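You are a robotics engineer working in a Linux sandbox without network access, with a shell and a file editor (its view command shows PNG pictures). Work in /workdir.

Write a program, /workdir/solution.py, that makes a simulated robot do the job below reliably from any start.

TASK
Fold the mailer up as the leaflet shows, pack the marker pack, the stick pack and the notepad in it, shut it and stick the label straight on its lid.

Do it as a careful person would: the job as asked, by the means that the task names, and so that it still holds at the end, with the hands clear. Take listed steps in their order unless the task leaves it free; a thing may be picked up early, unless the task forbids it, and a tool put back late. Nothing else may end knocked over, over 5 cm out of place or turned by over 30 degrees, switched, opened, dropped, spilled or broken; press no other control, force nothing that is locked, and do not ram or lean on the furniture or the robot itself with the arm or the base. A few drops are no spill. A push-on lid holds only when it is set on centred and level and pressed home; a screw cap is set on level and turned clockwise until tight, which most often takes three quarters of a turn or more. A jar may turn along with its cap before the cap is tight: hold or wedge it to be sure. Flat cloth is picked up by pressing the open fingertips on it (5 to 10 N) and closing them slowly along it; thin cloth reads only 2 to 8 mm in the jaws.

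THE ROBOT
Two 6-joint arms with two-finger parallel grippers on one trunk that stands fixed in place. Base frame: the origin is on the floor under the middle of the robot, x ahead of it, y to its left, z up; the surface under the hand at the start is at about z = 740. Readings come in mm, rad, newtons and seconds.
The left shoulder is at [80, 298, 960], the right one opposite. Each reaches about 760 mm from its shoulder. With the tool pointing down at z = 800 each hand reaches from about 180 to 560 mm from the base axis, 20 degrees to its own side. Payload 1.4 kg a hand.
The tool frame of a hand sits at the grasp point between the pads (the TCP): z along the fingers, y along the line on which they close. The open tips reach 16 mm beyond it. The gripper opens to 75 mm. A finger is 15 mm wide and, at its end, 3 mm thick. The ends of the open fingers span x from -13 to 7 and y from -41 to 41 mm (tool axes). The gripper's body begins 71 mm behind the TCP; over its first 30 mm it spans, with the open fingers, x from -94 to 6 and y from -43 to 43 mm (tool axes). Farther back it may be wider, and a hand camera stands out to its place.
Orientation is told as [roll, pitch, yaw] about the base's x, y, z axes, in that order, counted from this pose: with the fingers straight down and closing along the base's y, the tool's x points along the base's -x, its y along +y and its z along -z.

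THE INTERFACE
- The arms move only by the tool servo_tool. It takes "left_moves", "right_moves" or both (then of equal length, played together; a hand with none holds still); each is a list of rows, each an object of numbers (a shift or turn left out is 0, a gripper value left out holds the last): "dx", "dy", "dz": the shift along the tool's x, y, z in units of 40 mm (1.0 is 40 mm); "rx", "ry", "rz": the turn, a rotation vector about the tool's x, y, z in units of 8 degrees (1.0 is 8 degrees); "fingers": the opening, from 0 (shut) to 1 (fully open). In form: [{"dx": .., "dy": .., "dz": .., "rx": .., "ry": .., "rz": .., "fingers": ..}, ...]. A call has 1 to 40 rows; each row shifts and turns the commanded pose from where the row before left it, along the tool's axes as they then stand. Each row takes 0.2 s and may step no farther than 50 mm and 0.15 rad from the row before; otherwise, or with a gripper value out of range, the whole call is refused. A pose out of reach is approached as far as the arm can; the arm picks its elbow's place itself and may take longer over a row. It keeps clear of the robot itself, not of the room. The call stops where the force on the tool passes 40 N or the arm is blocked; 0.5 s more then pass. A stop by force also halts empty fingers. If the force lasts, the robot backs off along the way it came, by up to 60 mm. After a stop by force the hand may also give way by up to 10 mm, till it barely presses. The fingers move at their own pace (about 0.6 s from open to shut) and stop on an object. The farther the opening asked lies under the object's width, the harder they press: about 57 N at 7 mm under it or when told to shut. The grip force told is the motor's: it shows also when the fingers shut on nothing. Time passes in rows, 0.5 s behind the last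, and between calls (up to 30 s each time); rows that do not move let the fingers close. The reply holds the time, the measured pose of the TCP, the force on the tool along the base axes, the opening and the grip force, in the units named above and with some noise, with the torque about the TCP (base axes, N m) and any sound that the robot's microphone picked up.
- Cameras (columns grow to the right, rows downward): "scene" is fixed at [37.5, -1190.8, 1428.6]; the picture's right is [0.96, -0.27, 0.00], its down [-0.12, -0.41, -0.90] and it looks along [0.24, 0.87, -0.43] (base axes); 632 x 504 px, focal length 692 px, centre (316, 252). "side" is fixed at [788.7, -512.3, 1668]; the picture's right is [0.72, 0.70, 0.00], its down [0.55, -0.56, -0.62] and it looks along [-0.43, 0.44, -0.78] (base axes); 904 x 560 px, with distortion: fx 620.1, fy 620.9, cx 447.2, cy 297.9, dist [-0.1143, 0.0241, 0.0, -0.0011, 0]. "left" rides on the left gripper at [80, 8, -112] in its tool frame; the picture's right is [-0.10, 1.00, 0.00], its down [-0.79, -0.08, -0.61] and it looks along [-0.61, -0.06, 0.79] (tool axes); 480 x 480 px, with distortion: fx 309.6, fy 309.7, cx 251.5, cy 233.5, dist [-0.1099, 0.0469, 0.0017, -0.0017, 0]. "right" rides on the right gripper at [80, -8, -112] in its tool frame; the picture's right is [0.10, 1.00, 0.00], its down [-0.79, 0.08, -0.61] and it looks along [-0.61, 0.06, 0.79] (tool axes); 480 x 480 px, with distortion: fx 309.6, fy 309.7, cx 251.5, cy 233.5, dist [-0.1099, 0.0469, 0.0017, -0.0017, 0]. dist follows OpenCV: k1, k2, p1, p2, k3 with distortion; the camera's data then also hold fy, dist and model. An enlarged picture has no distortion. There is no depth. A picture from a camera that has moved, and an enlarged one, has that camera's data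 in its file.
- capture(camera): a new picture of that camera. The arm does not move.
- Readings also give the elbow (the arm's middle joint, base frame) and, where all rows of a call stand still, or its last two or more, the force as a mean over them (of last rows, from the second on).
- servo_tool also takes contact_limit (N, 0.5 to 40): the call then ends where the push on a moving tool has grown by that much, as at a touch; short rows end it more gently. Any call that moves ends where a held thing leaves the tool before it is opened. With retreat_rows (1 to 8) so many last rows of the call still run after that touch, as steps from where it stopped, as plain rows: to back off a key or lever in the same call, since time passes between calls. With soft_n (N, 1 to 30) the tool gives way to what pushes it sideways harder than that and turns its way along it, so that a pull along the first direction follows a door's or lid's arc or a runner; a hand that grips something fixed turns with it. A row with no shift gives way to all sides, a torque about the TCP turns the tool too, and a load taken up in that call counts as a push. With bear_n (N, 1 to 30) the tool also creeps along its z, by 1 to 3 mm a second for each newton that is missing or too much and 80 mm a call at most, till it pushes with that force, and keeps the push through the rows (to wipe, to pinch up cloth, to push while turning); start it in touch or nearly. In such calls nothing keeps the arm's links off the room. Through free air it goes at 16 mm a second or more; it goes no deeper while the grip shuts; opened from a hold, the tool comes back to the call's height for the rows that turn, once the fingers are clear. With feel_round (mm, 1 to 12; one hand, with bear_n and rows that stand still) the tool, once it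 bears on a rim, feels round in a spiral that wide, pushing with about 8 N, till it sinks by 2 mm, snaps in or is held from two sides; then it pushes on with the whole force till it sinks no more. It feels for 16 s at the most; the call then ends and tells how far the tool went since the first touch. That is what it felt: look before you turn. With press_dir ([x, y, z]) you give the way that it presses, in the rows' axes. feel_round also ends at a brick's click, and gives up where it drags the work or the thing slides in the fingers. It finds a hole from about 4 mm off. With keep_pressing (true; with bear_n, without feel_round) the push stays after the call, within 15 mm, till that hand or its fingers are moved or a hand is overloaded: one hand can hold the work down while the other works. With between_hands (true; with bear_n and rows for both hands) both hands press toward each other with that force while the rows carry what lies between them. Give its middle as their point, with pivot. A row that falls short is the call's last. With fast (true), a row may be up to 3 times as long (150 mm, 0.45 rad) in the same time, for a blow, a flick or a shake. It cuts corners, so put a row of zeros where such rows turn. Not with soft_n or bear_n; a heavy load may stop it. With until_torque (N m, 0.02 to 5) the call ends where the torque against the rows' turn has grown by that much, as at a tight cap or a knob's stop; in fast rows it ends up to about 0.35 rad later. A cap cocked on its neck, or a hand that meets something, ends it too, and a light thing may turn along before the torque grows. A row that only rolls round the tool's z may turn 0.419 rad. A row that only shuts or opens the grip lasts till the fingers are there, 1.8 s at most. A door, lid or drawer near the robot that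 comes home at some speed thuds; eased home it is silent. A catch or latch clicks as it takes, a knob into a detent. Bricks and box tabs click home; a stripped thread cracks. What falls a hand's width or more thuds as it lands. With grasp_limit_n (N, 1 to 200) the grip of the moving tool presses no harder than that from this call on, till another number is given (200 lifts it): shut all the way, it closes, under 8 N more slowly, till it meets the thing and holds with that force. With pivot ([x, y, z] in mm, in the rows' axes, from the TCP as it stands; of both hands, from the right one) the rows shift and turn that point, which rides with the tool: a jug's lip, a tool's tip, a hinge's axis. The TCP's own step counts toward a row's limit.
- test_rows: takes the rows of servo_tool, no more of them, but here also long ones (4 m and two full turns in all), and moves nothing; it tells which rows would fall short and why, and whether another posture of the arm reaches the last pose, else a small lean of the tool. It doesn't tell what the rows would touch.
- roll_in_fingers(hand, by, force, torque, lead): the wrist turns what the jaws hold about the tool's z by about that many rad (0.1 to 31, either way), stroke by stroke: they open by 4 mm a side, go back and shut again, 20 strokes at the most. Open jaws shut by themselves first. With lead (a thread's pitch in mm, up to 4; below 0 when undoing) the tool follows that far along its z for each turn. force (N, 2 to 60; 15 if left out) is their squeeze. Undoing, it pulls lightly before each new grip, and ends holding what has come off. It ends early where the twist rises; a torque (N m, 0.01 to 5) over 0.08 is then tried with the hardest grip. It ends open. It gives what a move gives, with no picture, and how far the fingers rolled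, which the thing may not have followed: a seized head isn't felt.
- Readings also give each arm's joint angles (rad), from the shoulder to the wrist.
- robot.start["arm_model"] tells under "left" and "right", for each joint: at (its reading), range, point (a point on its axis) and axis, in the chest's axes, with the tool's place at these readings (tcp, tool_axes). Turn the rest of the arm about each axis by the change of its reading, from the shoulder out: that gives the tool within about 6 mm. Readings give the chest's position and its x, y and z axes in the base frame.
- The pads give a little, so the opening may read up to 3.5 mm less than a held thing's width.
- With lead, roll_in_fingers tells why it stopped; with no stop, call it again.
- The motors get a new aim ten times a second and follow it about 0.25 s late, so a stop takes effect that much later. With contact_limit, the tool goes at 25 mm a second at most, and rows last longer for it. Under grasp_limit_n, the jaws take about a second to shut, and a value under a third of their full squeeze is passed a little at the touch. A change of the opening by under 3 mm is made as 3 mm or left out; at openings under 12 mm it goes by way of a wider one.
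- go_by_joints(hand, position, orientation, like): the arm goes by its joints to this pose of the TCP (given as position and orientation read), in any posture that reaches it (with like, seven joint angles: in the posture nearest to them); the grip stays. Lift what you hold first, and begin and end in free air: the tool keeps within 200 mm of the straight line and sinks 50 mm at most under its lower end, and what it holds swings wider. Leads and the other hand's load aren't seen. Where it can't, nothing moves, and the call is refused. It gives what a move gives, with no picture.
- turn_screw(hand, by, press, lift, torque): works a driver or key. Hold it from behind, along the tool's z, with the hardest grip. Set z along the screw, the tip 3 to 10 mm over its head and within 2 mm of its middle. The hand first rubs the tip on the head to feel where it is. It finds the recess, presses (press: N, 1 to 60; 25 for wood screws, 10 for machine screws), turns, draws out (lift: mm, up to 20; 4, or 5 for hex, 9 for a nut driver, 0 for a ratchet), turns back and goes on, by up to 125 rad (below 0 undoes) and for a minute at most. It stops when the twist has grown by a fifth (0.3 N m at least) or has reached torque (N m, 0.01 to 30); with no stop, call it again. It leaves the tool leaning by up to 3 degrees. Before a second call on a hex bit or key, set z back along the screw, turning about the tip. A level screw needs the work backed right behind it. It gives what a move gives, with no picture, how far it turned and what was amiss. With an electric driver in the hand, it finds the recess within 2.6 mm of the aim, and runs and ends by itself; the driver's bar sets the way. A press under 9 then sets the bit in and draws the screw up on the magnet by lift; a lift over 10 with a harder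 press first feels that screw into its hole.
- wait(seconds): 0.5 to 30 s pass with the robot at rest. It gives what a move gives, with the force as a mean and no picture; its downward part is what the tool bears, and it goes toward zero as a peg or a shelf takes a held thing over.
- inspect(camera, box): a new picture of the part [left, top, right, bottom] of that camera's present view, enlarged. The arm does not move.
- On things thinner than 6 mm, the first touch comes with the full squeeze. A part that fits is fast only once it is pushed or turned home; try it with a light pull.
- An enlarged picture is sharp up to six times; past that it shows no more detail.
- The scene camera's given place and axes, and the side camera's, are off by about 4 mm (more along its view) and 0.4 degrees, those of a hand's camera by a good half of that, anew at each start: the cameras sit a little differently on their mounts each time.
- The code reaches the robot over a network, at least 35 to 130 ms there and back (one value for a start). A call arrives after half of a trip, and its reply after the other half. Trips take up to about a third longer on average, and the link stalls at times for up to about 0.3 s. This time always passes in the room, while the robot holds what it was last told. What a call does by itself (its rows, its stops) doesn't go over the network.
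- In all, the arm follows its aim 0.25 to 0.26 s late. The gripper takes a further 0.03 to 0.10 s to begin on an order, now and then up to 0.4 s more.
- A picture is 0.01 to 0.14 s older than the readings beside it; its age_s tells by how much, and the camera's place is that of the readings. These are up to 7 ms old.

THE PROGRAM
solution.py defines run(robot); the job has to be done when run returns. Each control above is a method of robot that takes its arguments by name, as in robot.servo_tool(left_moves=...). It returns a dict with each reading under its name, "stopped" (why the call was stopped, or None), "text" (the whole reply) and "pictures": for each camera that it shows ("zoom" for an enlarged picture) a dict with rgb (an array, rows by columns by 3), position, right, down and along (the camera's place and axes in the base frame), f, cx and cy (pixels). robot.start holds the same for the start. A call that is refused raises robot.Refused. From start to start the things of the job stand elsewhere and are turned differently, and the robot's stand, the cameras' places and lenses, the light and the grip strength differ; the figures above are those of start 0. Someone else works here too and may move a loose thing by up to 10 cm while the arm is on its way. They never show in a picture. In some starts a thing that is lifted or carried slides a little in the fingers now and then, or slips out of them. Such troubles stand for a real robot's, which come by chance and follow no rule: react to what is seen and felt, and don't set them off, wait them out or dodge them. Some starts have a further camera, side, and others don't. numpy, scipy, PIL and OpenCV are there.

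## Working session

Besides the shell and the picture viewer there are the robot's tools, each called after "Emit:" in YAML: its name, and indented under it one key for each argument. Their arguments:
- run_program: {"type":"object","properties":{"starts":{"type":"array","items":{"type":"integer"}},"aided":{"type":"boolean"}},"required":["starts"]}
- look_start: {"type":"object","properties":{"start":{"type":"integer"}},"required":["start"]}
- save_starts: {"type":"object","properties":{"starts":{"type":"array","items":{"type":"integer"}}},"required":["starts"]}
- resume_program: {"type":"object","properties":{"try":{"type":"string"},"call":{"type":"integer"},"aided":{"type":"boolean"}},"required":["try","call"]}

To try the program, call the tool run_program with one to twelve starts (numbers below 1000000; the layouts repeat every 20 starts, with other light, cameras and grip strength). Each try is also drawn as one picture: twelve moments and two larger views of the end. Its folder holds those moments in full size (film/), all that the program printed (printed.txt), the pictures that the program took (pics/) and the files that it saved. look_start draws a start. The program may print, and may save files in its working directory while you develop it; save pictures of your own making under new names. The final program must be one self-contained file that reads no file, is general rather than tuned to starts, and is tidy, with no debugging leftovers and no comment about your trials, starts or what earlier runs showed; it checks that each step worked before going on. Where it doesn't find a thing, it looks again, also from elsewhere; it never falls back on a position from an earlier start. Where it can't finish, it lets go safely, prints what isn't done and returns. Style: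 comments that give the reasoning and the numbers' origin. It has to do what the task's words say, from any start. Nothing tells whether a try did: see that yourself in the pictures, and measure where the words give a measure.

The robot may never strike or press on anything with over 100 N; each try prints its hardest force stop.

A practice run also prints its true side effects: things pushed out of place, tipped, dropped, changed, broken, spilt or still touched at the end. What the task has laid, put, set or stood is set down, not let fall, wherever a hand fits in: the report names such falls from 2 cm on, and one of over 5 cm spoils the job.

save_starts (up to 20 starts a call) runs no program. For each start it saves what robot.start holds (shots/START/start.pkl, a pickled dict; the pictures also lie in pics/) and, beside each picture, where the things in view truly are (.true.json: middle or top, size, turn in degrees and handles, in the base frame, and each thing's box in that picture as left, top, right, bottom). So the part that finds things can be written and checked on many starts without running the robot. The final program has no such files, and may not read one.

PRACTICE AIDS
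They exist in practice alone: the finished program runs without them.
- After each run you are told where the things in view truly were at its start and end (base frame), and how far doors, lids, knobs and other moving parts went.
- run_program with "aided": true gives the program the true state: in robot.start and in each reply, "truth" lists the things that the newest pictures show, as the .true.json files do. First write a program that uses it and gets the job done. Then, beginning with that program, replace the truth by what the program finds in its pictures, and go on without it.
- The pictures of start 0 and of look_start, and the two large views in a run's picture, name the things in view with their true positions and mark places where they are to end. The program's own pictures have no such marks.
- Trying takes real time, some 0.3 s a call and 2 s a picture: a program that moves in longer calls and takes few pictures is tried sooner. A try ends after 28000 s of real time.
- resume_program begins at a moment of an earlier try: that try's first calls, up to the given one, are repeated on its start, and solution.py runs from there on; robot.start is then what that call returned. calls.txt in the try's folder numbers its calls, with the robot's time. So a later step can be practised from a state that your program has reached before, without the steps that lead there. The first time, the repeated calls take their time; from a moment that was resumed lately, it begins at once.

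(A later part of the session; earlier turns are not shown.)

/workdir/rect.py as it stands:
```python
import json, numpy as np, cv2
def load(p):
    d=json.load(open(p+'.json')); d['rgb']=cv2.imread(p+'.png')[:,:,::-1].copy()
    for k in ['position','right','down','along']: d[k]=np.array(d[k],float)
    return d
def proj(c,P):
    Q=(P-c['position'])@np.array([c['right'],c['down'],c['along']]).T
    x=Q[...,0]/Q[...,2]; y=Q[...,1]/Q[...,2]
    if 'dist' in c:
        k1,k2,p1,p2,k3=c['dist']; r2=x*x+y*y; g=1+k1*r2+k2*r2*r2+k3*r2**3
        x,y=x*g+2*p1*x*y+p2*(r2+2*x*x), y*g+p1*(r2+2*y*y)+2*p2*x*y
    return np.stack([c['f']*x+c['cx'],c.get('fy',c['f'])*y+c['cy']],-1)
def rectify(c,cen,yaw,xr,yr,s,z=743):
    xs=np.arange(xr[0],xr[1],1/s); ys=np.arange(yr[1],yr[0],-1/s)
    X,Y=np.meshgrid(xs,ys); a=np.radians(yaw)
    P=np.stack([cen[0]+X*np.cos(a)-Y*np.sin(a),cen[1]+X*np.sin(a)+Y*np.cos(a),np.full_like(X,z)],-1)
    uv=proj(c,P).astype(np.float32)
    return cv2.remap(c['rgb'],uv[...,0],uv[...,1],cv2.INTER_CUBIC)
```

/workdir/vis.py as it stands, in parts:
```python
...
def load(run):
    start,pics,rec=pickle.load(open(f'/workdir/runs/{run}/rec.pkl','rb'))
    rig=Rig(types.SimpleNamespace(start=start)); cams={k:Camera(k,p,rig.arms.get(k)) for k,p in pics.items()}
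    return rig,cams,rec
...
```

```bash
cd /workdir; cat src/g_lid.py src/dev.py src/dev2.py src/dev3.py mkx.sh last.sh vis.py exp.py
```

```text
class Lid(Steps):
    def grips(self, thing, pitches=(0, 20, -20, 35, -35)):
        """Aims that take a pack across its width, the fingertips 12 mm below its top."""
        return [Aim(thing.at(0, 0, thing.size[2] - 12), thing.axes @ turn(Z, yaw) @ turn(Y, pitch) @ DOWN, thing.size[1] + 26)
                for pitch in pitches for yaw in (0, 180)]

    def carry(self, side, name, plans):
        """Moves a pack by the plan (grip, place) with the most room."""
        rig, room, arm = self.rig, self.room, self.rig.arms[side]
        thing = room.things.pop(name)
        above = lambda aim: aim.but(75 * Z)
        (grip, place, *_), _ = self.best(side, [[grip, place, above(grip), above(place)] for grip, place in plans], [self.box])
        room.things[name] = thing
        room.travel(side, grip.but(40 * Z))
        del room.things[name]
        rig.go(side, grip, step=15)
        rig.go(side, grip.but(gap=-10), grasp_limit_n=12)
        rig.wait(1)
        width = thing.size[1]
        lattice = [thing.at(x, y, thing.size[2] / 2) for x in np.linspace(-1, 1, 7) * (thing.size[0] / 2 - 8) for y in (10 - width / 2, width / 2 - 10)]
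        arm.chain.load = np.c_[(lattice - grip.tcp) @ grip.rot, np.full(14, 12)]
        held = lambda aim: aim.but(gap=-10)
        rig.go(side, held(grip.but(40 * Z)), step=15, carrying=True)
        room.travel(side, held(above(place)))
        rig.go(side, held(place.but(10 * Z)), held(place), step=15, carrying=True)
        arm.chain.load = np.zeros((0, 4))
        rig.go(side, place.but(gap=width + 7), grasp_limit_n=200)
        rig.go(side, place.but(-80 * place.rot[:, 2], gap=width + 7), step=20)

    def pack(self, name, y, z, lean):
        box, thing = self.box, self.room.things[name]
        plans = []
        for grip, yaw in itertools.product(self.grips(thing), (0, 180)):
            rot = box.axes @ turn(X, lean) @ turn(Z, yaw) @ thing.axes.T @ grip.rot
            plans.append((grip, Aim(box.at(0, y, z + thing.size[2] - 12 + abs(sin(lean)) * thing.size[1] / 2), rot, thing.size[1] + 7)))
        self.carry('left', name, plans)

    def clamp(self, worker, plans, box):
        """The idle hand reaches in over its own side, pinches the front wall and presses the tray
        on the table, so that it leaves the most room for one of the other hand's plans."""
        side, (across, ahead, _) = OTHER[worker], self.box.axes.T
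        holds = [[Aim(self.box.at(SIGN[side] * x, -64.5, 47), tool_axes(finger * ahead, leaning(-SIGN[side] * across, pitch)), 26)]
                 for x, pitch in ((62, 35), (46, 48), (28, 60)) for finger in (1, -1)]
        aim = self.pair(worker, plans, box, holds, [self.box.but({'lid': lid}).without('front') for lid in (0, 12)])
        self.pinch(side, aim, 26, 40)
        self.holding[side] = self.bear(side, aim, 12, 3)

    def pair(self, worker, plans, box, holds, boxes):
        found = []
        for plan in plans:
            own = self.room.clearance(worker, plan, [box])
            if own > -np.inf:
                hold, room = self.best(OTHER[worker], holds, boxes, self.rig.arms[worker].room(plan))
                found.append((min(own, room) + 0.1 * min(own, 30), hold[0].but(gap=-10)))
        return max(found, key=lambda pair: pair[0])[1]

    def beside_holder(self, side, plans, box):
        return self.best(side, plans, [box], self.rig.arms[OTHER[side]].room([self.holding[OTHER[side]]]))[0]

    def wing_twist(self, sign, pitch=50):
        crease, start = Crease(self.box, named('wing', sign), 207), self.box.folds[named('wing', sign)]
        return self.twist_path(crease, 38, np.linspace(start, 105, 9), pitch, sign)

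    def wing_squeeze(self, sign, gap=15, pitch=55):
        """From the side, the near finger ploughs a half-folded wing on past square. By then the far
        finger lies behind the lid, so that shutting the jaws folds the wing on."""
        crease = Crease(self.box, named('wing', sign), 198)
        rot = tool_axes(sign * crease.up, leaning(-crease.out, pitch))

        def aim(out, up, rise, opening, push=0.0):
            return Aim(crease.origin + out * crease.out + up * crease.up + rise * Z, rot, opening, sign, -push * crease.out)

        return [aim(62, 28, 0, 50), aim(36, 30, 0, 50), aim(22, 40, 0, 56, 2), aim(6, 44, 6, 58, 2), aim(-12, 42, 14, 58, 2),
                aim(-26, 36, 14, 48, 2), aim(-28, gap - CARD / 2, 14, gap, 2)]

    def wing(self, sign):
        rig, side, name = self.rig, HAND[sign], named('wing', sign)
        self.clamp(side, [self.wing_twist(sign) + self.wing_squeeze(sign)[:-1]], self.box.without(name))
        self.look()
        path = self.wing_twist(sign)
        self.pinch(side, path[0], 36, 30)
        rig.go(side, *path[1:], step=20)
        rig.wait(4)
        rig.go(side, *path[-2:-5:-1], step=20)
        self.withdraw(side)
        self.look()
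        path = self.wing_squeeze(sign)
        self.room.travel(side, path[0])
        for aim in path[1:]:
            rig.go(side, aim, step=12)
        rig.wait(SETTING)
        rig.go(side, *[aim.but(push=0 * Z) for aim in path[-2:-5:-1]], path[-4].but(-70 * path[0].rot[:, 2], push=0 * Z), step=20)
        self.withdraw(OTHER[side], 26)

    def flap_paths(self, sign):
        """The jaws take the tuck flap and turn it level, which is as far as the wrist goes; then
        they fold it on by pushing the lid back, and draw the lid upright again. Folded to 120
        degrees the flap keeps the spring that holds the lid shut."""
        inward, plans = -sign * self.box.axes[:, 0], []
        for (slant, x), finger in itertools.product(((15, 0), (15, 35), (28, 0), (28, 25), (40, 15), (40, 40)), (1, -1)):
            def aim(lid, angle, tilt=None, gap=-10):
                box = self.box.but({'lid': lid, 'flap': angle})
                crease = Crease(box, 'flap', x * sign)
                tilt = angle if tilt is None else tilt
                rot = tool_axes(finger * crease.radial(tilt + 90), sin(slant) * inward - cos(slant) * crease.radial(tilt))
                return Aim(crease.at(angle, 30), rot, gap, box=box.without('flap'))
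            lid, flap = self.box.folds['lid'], self.box.folds['flap']
            first = aim(lid, flap, max(flap, 22))
            plans.append([first.but(-45 * first.rot[:, 2], gap=46), first, aim(0, 40), aim(-5, 66), aim(-12, 92),
                          *[aim(lean, 84 - lean) for lean in (-24, -36, -20, -4, 14, 2)]])
        return plans

    def flap(self, side):
        rig, box = self.rig, self.box
        self.clamp(side, self.flap_paths(SIGN[side]), box)
        self.look()
        path = self.beside_holder(side, self.flap_paths(SIGN[side]), box)
        self.pinch(side, path[1], 46, 40)
        rig.go(side, *path[2:7], step=12, degrees=5)
        rig.wait(2)
        rig.go(side, *path[7:10], step=12)
        rig.wait(4)
        rig.go(side, path[10], step=12)
        self.withdraw(side, 46, 45)

    def shut_paths(self, sign, gap=46):
        """The jaws straddle the ridge between lid and flap: the far fingertip pushes the lid down
        while the near one keeps the flap turned in past the 103 degrees at which it clears the
        front wall. Once the flap is in, the near finger swings out and the far one goes on alone."""
        (across, ahead, _), plans = self.box.axes.T, []
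        for (slant, x), finger in itertools.product(((0, 0), (15, 10), (30, 20), (42, 20)), (1, -1)):
            def axes(lean):
                return turn(across, lean) @ tool_axes(finger * ahead, leaning(-sign * across, slant))

            def aim(lid, lean, flap=112):
                crease = Crease(self.box.but({'lid': lid}), 'flap', x * sign)
                near = crease.at(flap, (gap * cos(lid - lean) - CARD) / sin(flap)) + CARD / 2 * crease.radial(flap - 90)
                return Aim(near, axes(lean), gap, -finger, -2.5 * sin(lid) * Z).seen_from(finger)

            ridge = Crease(self.box, 'flap', x * sign).origin
            path = [Aim(ridge + 11 * ahead + rise * Z, axes(lean), gap, finger) for rise, lean in ((45, 16), (15, 12), (-3, 8))]
            path += [aim(*state) for state in ((17, 5), (31, 9), (45, 20), (58, 33), (66, 40), (72, 38))]
            path += [Aim(self.box.at(x * sign, y, z), axes(lean), opening, finger, -5 * Z - 1.5 * ahead)
                     for y, z, lean, opening in ((-22, 87, 18, gap), (-26, 78, 8, 64), (-28, 68, 5, 68))]
            plans.append(path)
        return plans

    def shut(self, side):
        rig = self.rig
        path = self.beside_holder(side, [plan[:4] for plan in self.shut_paths(SIGN[side])], self.box.without('flap', 'lid'))
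        path = next(plan for plan in self.shut_paths(SIGN[side]) if np.allclose(plan[0].rot, path[0].rot))
        self.room.travel(side, path[0])
        for aim in path[1:4]:
            rig.go(side, aim, step=12)
        self.withdraw(OTHER[side], 26, 70)
        for aim in path[4:-1]:
            rig.go(side, aim, step=12)
        rig.go(side, path[-1], step=8)
        aim = self.bear(side, path[-1], 15, 4)
        rig.wait(SETTING)
        rig.go(side, path[-1].but(10 * Z, push=0 * Z), path[-1].but(90 * Z, push=0 * Z), step=15)
import pickle, os, sys, time
np.set_printoptions(precision=1, suppress=True, linewidth=200)
LOG = open('log.txt', 'w')
def log(*a): print(*a, file=LOG); LOG.flush()
def I(v): return '(' + ','.join(str(int(round(x))) for x in v) + ')'
TRUE = {'front wall': 'front', 'back wall': 'back', 'lid': 'lid', 'tuck flap': 'flap'}
for w, m in (('left', '-'), ('right', '+')):
    TRUE.update({f'{w} front ear': 'front ear' + m, f'{w} back ear': 'back ear' + m, f'{w} outer wall': 'outer' + m,
                 f'{w} wall top': 'top' + m, f'{w} inner wall': 'inner' + m, f'{w} lid wing': 'wing' + m})
class Spy:
    """wraps the robot: counts calls, follows the truth, logs"""
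    def __init__(s, robot, n=0, box=None):
        s.robot = robot; s.n = n; s.start = robot.start; s.box = box or Mailer(0, 0, 0); s.Refused = robot.Refused; s.last = None; s.tilt = 0; s.things = {}
        s.note(robot.start)
    def note(s, r):
        for t in r.get('truth') or []:
            n = t['name']; s.things[n] = t
            if n == 'mailer': s.box.x, s.box.y, s.box.yaw, s.tilt = *t['centre'][:2], t['yaw'], t['tilt']
            elif 'now' in t: s.box.folds[TRUE.get(n[7:], n[7:])] = t['now']
    def state(s):
        b = s.box
        return f"[{b.x:.0f},{b.y:.0f},{b.yaw:.0f}{' t%d' % s.tilt if s.tilt else ''}] " + ' '.join(f"{k.replace(' ear', 'E')}={v:.0f}" for k, v in b.folds.items() if abs(v) > 1)
    def __getattr__(s, name):
        def call(**kw):
            r = getattr(s.robot, name)(**kw); s.n += 1; s.note(r); return r
        return call
class DevRig(Rig):
    verbose = True; prev = {}
    def changes(s):
        b = s.robot.box; now = {'at': (round(b.x), round(b.y), round(b.yaw), s.robot.tilt), **{k: round(v) for k, v in b.folds.items()}}
        out = ' '.join(f"{k.replace(' ear', 'E')}={v}".replace(', ', ',') for k, v in now.items() if s.prev.get(k, 0) != v); s.prev = now
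        return out
    def move(s, paths, *a_, tag='', **kw):
        miss = 0
        for side, path in paths.items():
            for a in ([path] if isinstance(path, Aim) else path): miss = max(miss, s.arms[side].joints_for(a)[1])
        fingers = {side: ([path] if isinstance(path, Aim) else path)[-1].finger for side, path in paths.items()}
        goal = {side: ([path] if isinstance(path, Aim) else path)[-1] for side, path in paths.items()}
        ok = super().move(paths, *a_, **kw); b = s.robot.box; r = s.reply
        if s.verbose or not ok or miss > 1 or 'leant' in r['text']:
            sp = {k: a.chain.spheres(a.q + a.offset, a.gap) for k, a in s.arms.items()}; g = sphere_gap(sp['left'], sp['right'])
            txt = ' '.join(f"{side[0]}{I(b.local(s.arms[side].here(fingers[side]).at))} e{I((s.arms[side].here(fingers[side]).at - goal[side].at) @ b.axes)} F{I(s.arms[side].force @ b.axes)} o{s.arms[side].gap:.0f}" for side in paths)
            snd = s.words()
            log(f"#{s.robot.n} {tag}", txt, f'HANDS{g:.0f}' if g < 12 else '', f'IK{miss:.0f}' if miss > 1 else '', snd, '>', s.changes())
        return ok
    def take(s, r):
        if r.get('stopped'): log('STOP:', str(r['stopped'])[:150])
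        return super().take(r)
    def touch(s, side, aim, **kw):
        v, s.verbose = s.verbose, False; out = super().touch(side, aim, **kw); s.verbose = v
        if v: log(f'#{s.robot.n} touch', side, None if out is None else round(out.at[2] - TABLE, 1))
        return out
    def words(s): return ' | '.join(l[:110] for l in s.reply['text'].split('\n') if not l.startswith(('left_', 'right_', 'chest', 'clock', 'left joints', 'right joints', 'stops so far')))
    def snap(s, cam, P, half):
        c = s.cams[cam]; Q = (np.array(P) - c['position']) @ np.array([c['right'], c['down'], c['along']]).T
        u = c['f'] * Q[:2] / Q[2] + [c['cx'], c['cy']]; w = half * c['f'] / Q[2]; H, W = c['shape']
        s.robot.inspect(camera=cam, box=[int(v) for v in (max(0, u[0] - w), max(0, u[1] - w * H / W), min(W, u[0] + w), min(H, u[1] + w * H / W))])
        log(f'#{s.robot.n} snap >', s.changes())
    def save(s, name, **extra):
        pickle.dump(dict(n=s.robot.n, box=vars(s.robot.box), cams=s.cams, extra=extra, arms={k: {**vars(a), 'chain': vars(a.chain), 'aim': {**vars(a.aim), 'box': None}} for k, a in s.arms.items()}), open(f'state_{name}.pkl', 'wb'))
        log(f'=== saved {name} at call {s.robot.n}:', s.robot.state())
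def make(cls, d):
    if cls is Aim: d = {'lever': np.zeros(3), **{k: v for k, v in d.items() if k != 'back'}, 'box': None}
    o = cls.__new__(cls); vars(o).update(d); return o
def dev_rig(robot, state=None):
    if state is None:
        rig = DevRig(Spy(robot)); rig.cams = {k: {**{a: b for a, b in c.items() if a != 'rgb'}, 'shape': c['rgb'].shape[:2]} for k, c in robot.start['pictures'].items()}
        return rig
    d = pickle.load(open('/workdir/runs/' + state + '.pkl', 'rb')); rig = DevRig.__new__(DevRig)
    rig.robot = Spy(robot, d['n'], make(Mailer, d['box'])); rig.cams = d['cams']; rig.reply = robot.start; rig.clicks = 0; rig.extra = d['extra']
    rig.arms = {k: make(Arm, {**a, 'chain': make(Chain, {'load': np.zeros((0, 4)), **a['chain']}), 'aim': make(Aim, a['aim'])}) for k, a in d['arms'].items()}
    return rig
def setup(robot,state=None):
    rig=dev_rig(robot,state); room=Room(rig); room.box=rig.robot.box.but({}); F=Lid(rig,room)
    if state:
        F.holding.update({k:make(Aim,v) for k,v in rig.extra['holding'].items()})
        rig.robot.things={**rig.extra.get('things',{}),**rig.robot.things}
    F.packed=set()
    def things():
        for n in F.packed: room.things.pop(n,None)
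        for n,t in rig.robot.things.items():
            if n in ('marker pack','stick pack','notepad') and n not in F.packed: room.things[n]=Block(*t['centre'][:2],t['yaw'],t['size'])
            if n=='label' and 'feeder' not in room.things: room.things['feeder']=Block(*(vec(*t['centre'])+turn(Z,t['yaw'])@(28.5*Y))[:2],t['yaw'],(120,142,77))
    things()
    def look(pic=False,P=(0,0,40),half=260,cam='side'):
        if pic: rig.snap(cam,rig.robot.box.at(*P),half)
        room.box=rig.robot.box.but({}); things(); return room.box
    def both():
        for cam in ('side','scene'): rig.snap(cam,rig.robot.box.at(0,0,40),260)
        return look()
    F.look=both
    best=F.best
    def best_(side,plans,*a,**k):
        r=best(side,plans,*a,**k); len(plans[0])>1 and log('best',[i for i,p in enumerate(plans) if p is r[0]],'room %.0f'%r[1]); return r
    F.best=best_
    hold=F.hold
    def logged(*a,**k): hold(*a,**k); log('held room',round(F.held_room))
    F.hold=logged
    def save(n): rig.save(n,holding={k:{**vars(v),'box':None} for k,v in F.holding.items()},things=rig.robot.things)
    return rig,room,F,look,save
def tab(rig,side,tag):
    T=rig.robot.box; m='-' if side=='left' else '+'
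    f=T.folds; a=np.cumsum([f['outer'+m],f['top'+m],f['inner'+m]]); h=rig.arms[side].here()
    log(f'#{rig.robot.n}',tag,'%.1f %.1f %.1f'%(f['outer'+m],f['top'+m],f['inner'+m]),'tab x %.2f z %.2f'%(103.4+cos(a)@[65.2,7,66.7],1.5+sin(a)@[65.2,7,66.7]),T.local(h.at),'lean %.1f'%np.degrees(h.rot[2,1]),'F',I(rig.arms[side].force@T.axes),'o%.1f'%rig.arms[side].gap,'g%.0f'%rig.reply[side+'_grasp_force'],rig.words()[:40])
    return rig.clicks
REC=[]
def record(rig,cam,pic,tag=''):
    d={k:v for k,v in pic.items() if k!='rgb'}; d['png']=cv2.imencode('.png',pic['rgb'])[1]
    REC.append(dict(cam=cam,pic=d,tag=tag,n=rig.robot.n,box={**vars(rig.robot.box),'folds':dict(rig.robot.box.folds)},things=dict(rig.robot.things),
        arms={k:dict(q=a.q.copy(),gap=a.gap,drag=a.drag.copy(),force=a.force.copy(),reading=a.reading,told=a.told) for k,a in rig.arms.items()}))
def shoot(rig,cam,tag='',P=None,half=330):
    if cam in OTHER: pic=rig.robot.capture(camera=cam)['pictures'][cam]
    else:
        c=rig.cams[cam]; Q=(np.array(P)-c['position'])@np.array([c['right'],c['down'],c['along']]).T
        u=c['f']*Q[:2]/Q[2]+[c['cx'],c['cy']]; w=half*c['f']/Q[2]; H,W=c['shape']
        pic=rig.robot.inspect(camera=cam,box=[int(v) for v in (max(0,u[0]-w),max(0,u[1]-w*H/W),min(W,u[0]+w),min(H,u[1]+w*H/W))])['pictures']['zoom']
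    record(rig,cam,pic,tag)
def dump(robot): pickle.dump(({k:v for k,v in robot.start.items() if k!='pictures'},{k:{a:b for a,b in p.items() if a!='rgb'} for k,p in robot.start['pictures'].items()},REC),open('rec.pkl','wb'))
#!/bin/bash
cd /workdir; ./mk.sh src/a_geo.py src/b_motion.py src/c_room.py src/d_eye.py src/e_fold.py src/f_steps.py src/g_lid.py src/dev.py src/dev2.py src/dev3.py ${1:-exp.py}
#!/bin/bash
# newest run: log + sheet of the pictures taken in the resumed part (N newest)
cd /workdir; d=$(ls -d runs/* | tail -1); cut -c1-220 $d/log.txt | tail -${4:-70}; python3 sheet.py ${1:-3} ${2:-500} $(ls $d/pics/*.png | grep -v -E "/000_" | tail -${3:-6}) 2>/dev/null
import pickle,sys,os,types,time
for f in ('a_geo','b_motion','c_room','d_eye'): exec(open(f'/workdir/src/{f}.py').read())
np.set_printoptions(precision=1,suppress=True,linewidth=200)
def load(run):
    start,pics,rec=pickle.load(open(f'/workdir/runs/{run}/rec.pkl','rb'))
    rig=Rig(types.SimpleNamespace(start=start)); cams={k:Camera(k,p,rig.arms.get(k)) for k,p in pics.items()}
    return rig,cams,rec
def mkview(rig,cams,r):
    for k,a in r['arms'].items(): vars(rig.arms[k]).update(a)
    pic={**r['pic'],'rgb':cv2.imdecode(r['pic']['png'],1)}
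    v=View(pic,cams[r['cam']],np.vstack([a.spheres() if k!=r['cam'] else a.spheres()[:len(gripper_spheres(k,0))-len(_beads((-14,0,-135),(92,8,-123),8,8))-1] for k,a in rig.arms.items()])); v.rec=r; return v
def truebox(r): b=r['box']; return Mailer(b['x'],b['y'],b['yaw'],b['folds'])
def draw(v,thing,reach=3,size=480):
    im=np.clip(v.rgb[:,:,::-1],0,255).astype(np.uint8).copy(); im[v.hidden>0,0]=np.minimum(255,im[v.hidden>0,0].astype(int)+70)
    k=size/im.shape[1]; im=cv2.resize(im,None,fx=k,fy=k,interpolation=cv2.INTER_AREA if k<1 else cv2.INTER_CUBIC)
    s=Solid(thing); i,l,w,c=s.edges(v.pose()[0])
    for p in v.project(s.place(i,l))[~c]: cv2.circle(im,tuple(int(x*16) for x in (p+.5)*k-.5),12,(255,0,0),-1,cv2.LINE_AA,4)
    m=v.match(s,reach); i,l,w,f=m[:4]
    for p,g in zip(v.project(s.place(i,l)),f): cv2.circle(im,tuple(int(x*16) for x in (p+.5)*k-.5),16,(0,0,255) if np.isnan(g) else (255,255,255) if abs(g)<1.2 else (255,0,255),-1,cv2.LINE_AA,4)
    out=np.zeros((size,size,3),np.uint8); out[:min(size,im.shape[0])]=im[:size]; return out
def sheet(ims,cols,name='v/a.png'):
    ims=ims+[ims[0]*0]*(-len(ims)%cols); cv2.imwrite('/workdir/'+name,np.vstack([np.hstack(ims[i:i+cols]) for i in range(0,len(ims),cols)]))
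def run(robot):
    rig,room,F,look,save=setup(robot); T=rig.robot.box; L,R='left','right'; rig.verbose=False
    rng=np.random.default_rng(int(T.x))
    t0=time.time()
    for side in OTHER: room.travel(side,room.park(side,0).but(60*Z))
    for c in rig.cams:
        if c not in OTHER: shoot(rig,c,'cal',T.at(0,80))
    look()
    for side in OTHER:
        arm=rig.arms[side]; n=0
        while n<22:
            tgt=T.at(rng.uniform(-150,150),rng.uniform(-80,150))
            aim=view_aim(arm,tgt,rng.uniform(-130,130),rng.uniform(25,85),rng.uniform(230,400))
            if aim.at[0]>540 or aim.at[2]<TABLE+50 or room.clearance(side,[aim],[room.box],rig.arms[OTHER[side]].spheres(),0)<30: continue
            room.travel(side,aim,margin=28); shoot(rig,side,'cal'); n+=1
        room.travel(side,room.park(side,0).but(60*Z))
    dump(robot); log('time',time.time()-t0)
```

View /workdir/start0/pics/000_side.png

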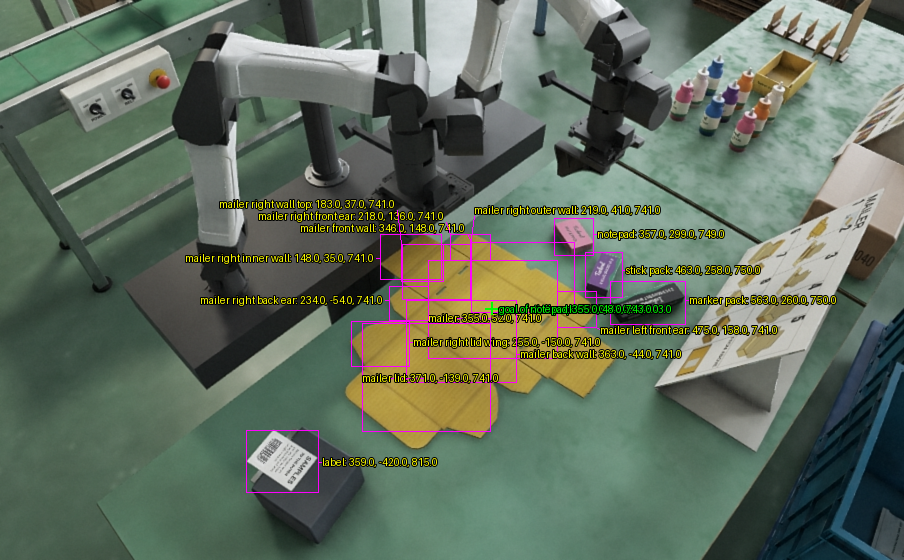

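```bash
cd /workdir; cat t3.py | head -70; cat lays.py; cat lay.py | head -40; ls v | head -50; nproc; ls shots/0; python3 -c "
import pickle
d=pickle.load(open('shots/0/start.pkl','rb')); print(d.keys()); print({k:[x for x in v.keys()] for k,v in d['pictures'].items()})"
```

```text
from vis import *
import t2
out=t2.out
def fk(ch,q,T,Rr):
    rot,shift=np.eye(3),np.zeros(3)
    for k,(point,axis,angle) in enumerate(zip(ch.points,ch.axes,q-ch.zero)):
        if k in T: shift=shift+rot@T[k]
        if k in Rr: own=turn(np.radians(Rr[k])); rot,shift=rot@own,shift+rot@(point-own@point)
        own=turn(axis*angle); rot,shift=rot@own,shift+rot@(point-own@point)
    return rot@ch.tcp+shift,rot@ch.tool
def run(ts,rs,show=False):
    line='';xs=[]
    for name,(start,cen,res) in out.items():
        for side in OTHER:
            ch=Chain(start,side); D=[d for d in res if d['side']==side and d['n']>40 and d['n']>.7*d['nn']]
            sig=np.r_[.5,.7,.5,3,2,2.5, 2,2,2.5,.15,.15,.15, .4,.4,.3, np.repeat([v for v in ts.values()],3), np.repeat([v for v in rs.values()],3)]
            Fs=[t2.feats(ch,d) for d in D]
            def err(x,d,F):
                dq=x[:6]+F['drag']*vec(-.09,-.05,0,-.07,-.14,-.15)+F['g']*vec(0,.07,.05,.1,0,0)+F['sg']*vec(0,0,0,.1,0,0)
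                T={k:x[15+3*i:18+3*i] for i,k in enumerate(ts)}; n=15+3*len(ts); Rr={k:x[n+3*i:n+3+3*i] for i,k in enumerate(rs)}
                p,rot=fk(ch,d['q']+np.radians(dq),T,Rr); e=x[6:12]
                eye=p+rot@d['seat'][0]; ax=rot@d['seat'][1]; eye=eye+ax@e[:3]; ax=ax@turn(np.radians(e[3:]))
                Rb=turn(Z*np.radians(x[14])); c=vec(*cen,740); eye=c+Rb@(eye-c)+[x[12],x[13],0]; ax=Rb@ax
                return np.r_[eye-d['eye'],cv2.Rodrigues(ax@d['ax'].T)[0].ravel()]
            def W(d):
                p,rot,pts,ax=ch.links(d['q']); Jq=np.r_[np.cross(ax,d['eye']-pts).T,ax.T]
                C=np.linalg.inv(d['H']+1e-6*np.eye(6))+Jq@np.diag(np.radians([.05,.05,.05,.15,.15,.15])**2)@Jq.T
                return np.linalg.cholesky(np.linalg.inv(C)).T
            Ws=[W(d) for d in D]; x=np.zeros(len(sig))
            for it in range(3):
                r=[w@err(x,d,F) for w,d,F in zip(Ws,D,Fs)]
                J=[np.array([w@err(x+1e-4*sig*e,d,F)-r0 for e in np.eye(len(x))]).T/1e-4 for w,d,F,r0 in zip(Ws,D,Fs,r)]
                A=np.vstack(J); N=A.T@A+np.eye(len(x)); x=x-sig*np.linalg.solve(N,A.T@np.concatenate(r)+x/sig)
            r=[w@err(x,d,F) for w,d,F in zip(Ws,D,Fs)]; Ci=np.linalg.inv(N); E=[]
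            for w,d,j,r0 in zip(Ws,D,J,r):
                loo=np.linalg.solve(w,np.linalg.solve(np.eye(6)-j@Ci@j.T,r0)); tcp=ch.pose(d['q'])[0]
                if d['n']>110: E.append(loo[:3]+np.cross(loo[3:],tcp-d['eye']))
            ev=-.5*(np.sum(np.square(r))+np.sum((x/sig)**2)+np.linalg.slogdet(N)[1]); line+='| %.1f %5.0f '%(np.sqrt(np.mean(np.square(E))*3),ev); xs.append((x,ev))
    print(line,'sum %.0f'%sum(e for _,e in xs),ts,rs)
    if show:
        for x,_ in xs: print(x[:6],x[6:9],x[15:])
if __name__=='__main__':
    for a in eval(sys.argv[1]): run(*a)
import json,glob
def truth(n):
    d={}
    for f in glob.glob(f'/workdir/shots/{n}/**/*.true.json',recursive=True):
        j=json.load(open(f)); j=j if isinstance(j,list) else j.get('things',j)
        for t in j: d[t['name']]=t
    return d
import pickle,json,glob,numpy as np,cv2
from rect import load,proj
tiles=[]
half=[(0,-128.8),(135,-125),(160.5,-111.5),(160.5,-66),(242,-60),(242,60),(160.5,66),(160.5,111.5),(135,124.5),(100,129),(116,143),(148.3,185.5),(148.3,228),(92.5,247.5),(87.7,303),(68,313)]
out=np.array(half+[(-x,y) for x,y in half[::-1]])
s=0.3
for n in range(20):
    T={}; cams=[]
    for f in glob.glob(f'shots/{n}/pics/*.true.json'):
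        for t in json.load(open(f))['things']: T[t['name']]=t
    f=glob.glob(f'shots/{n}/pics/*side.png')[0][:-4]; c=load(f)
    xs=np.arange(1000,-20,-1/s); ys=np.arange(650,-650,-1/s); Yg,Xg=np.meshgrid(ys,xs)
    uv=proj(c,np.stack([Xg,Yg,np.full_like(Xg,740)],-1)).astype(np.float32)
    im=cv2.remap(c['rgb'],uv[...,0],uv[...,1],cv2.INTER_LINEAR)[:,:,::-1].copy()
    px=lambda P:np.int32(np.c_[(650-P[:,1])*s,(1000-P[:,0])*s])
    def put(P,t,col):
        a=np.radians(t['yaw']); R=np.array([[np.cos(a),-np.sin(a)],[np.sin(a),np.cos(a)]]); cv2.polylines(im,[px(P@R.T+t['centre'][:2])],True,col,1)
    put(out,T['mailer'],(0,0,255))
    for k in('marker pack','stick pack','notepad','label'):
        if k in T: w,h=T[k]['size'][:2]; put(np.array([[-w,-h],[w,-h],[w,h],[-w,h]])/2,T[k],(255,0,255))
    for y in(300,-300): cv2.circle(im,tuple(px(np.array([[60,y]]))[0]),int(530*s),(255,255,255),1)
    m=T['mailer']; cv2.putText(im,f"{n}: {m['centre'][0]:.0f},{m['centre'][1]:.0f},{m['yaw']:.0f}",(3,14),0,.5,(0,255,255),2)
    tiles.append(im)
cv2.imwrite('v/a.png',np.vstack([np.hstack(tiles[i:i+5]) for i in range(0,20,5)]))
a.png
scenes0.png
scenes1.png
sides0.png
sides1.png
2
pics
start.pkl
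dict_keys(['stopped', 'text', 'clock', 'left_position', 'left_orientation', 'left_force', 'left_moment', 'left_opening', 'left_grasp_force', 'left_joint angles', 'left_elbow', 'right_position', 'right_orientation', 'right_force', 'right_moment', 'right_opening', 'right_grasp_force', 'right_joint angles', 'right_elbow', 'chest position', 'chest axes', 'pictures', 'arm_model'])
{'scene': ['position', 'right', 'down', 'along', 'f', 'cx', 'cy', 'age_s', 'rgb'], 'right': ['position', 'right', 'down', 'along', 'f', 'cx', 'cy', 'fy', 'dist', 'model', 'age_s', 'rgb'], 'left': ['position', 'right', 'down', 'along', 'f', 'cx', 'cy', 'fy', 'dist', 'model', 'age_s', 'rgb'], 'side': ['position', 'right', 'down', 'along', 'f', 'cx', 'cy', 'fy', 'dist', 'model', 'age_s', 'rgb']}
```

```bash
cd /workdir; python3 lay.py; cat rect.py
```

```text
import json, numpy as np, cv2
def load(p):
    d=json.load(open(p+'.json')); d['rgb']=cv2.imread(p+'.png')[:,:,::-1].copy()
    for k in ['position','right','down','along']: d[k]=np.array(d[k],float)
    return d
def proj(c,P):
    Q=(P-c['position'])@np.array([c['right'],c['down'],c['along']]).T
    x=Q[...,0]/Q[...,2]; y=Q[...,1]/Q[...,2]
    if 'dist' in c:
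        k1,k2,p1,p2,k3=c['dist']; r2=x*x+y*y; g=1+k1*r2+k2*r2*r2+k3*r2**3
        x,y=x*g+2*p1*x*y+p2*(r2+2*x*x), y*g+p1*(r2+2*y*y)+2*p2*x*y
    return np.stack([c['f']*x+c['cx'],c.get('fy',c['f'])*y+c['cy']],-1)
def rectify(c,cen,yaw,xr,yr,s,z=743):
    xs=np.arange(xr[0],xr[1],1/s); ys=np.arange(yr[1],yr[0],-1/s)
    X,Y=np.meshgrid(xs,ys); a=np.radians(yaw)
    P=np.stack([cen[0]+X*np.cos(a)-Y*np.sin(a),cen[1]+X*np.sin(a)+Y*np.cos(a),np.full_like(X,z)],-1)
    uv=proj(c,P).astype(np.float32)
    return cv2.remap(c['rgb'],uv[...,0],uv[...,1],cv2.INTER_CUBIC)
```

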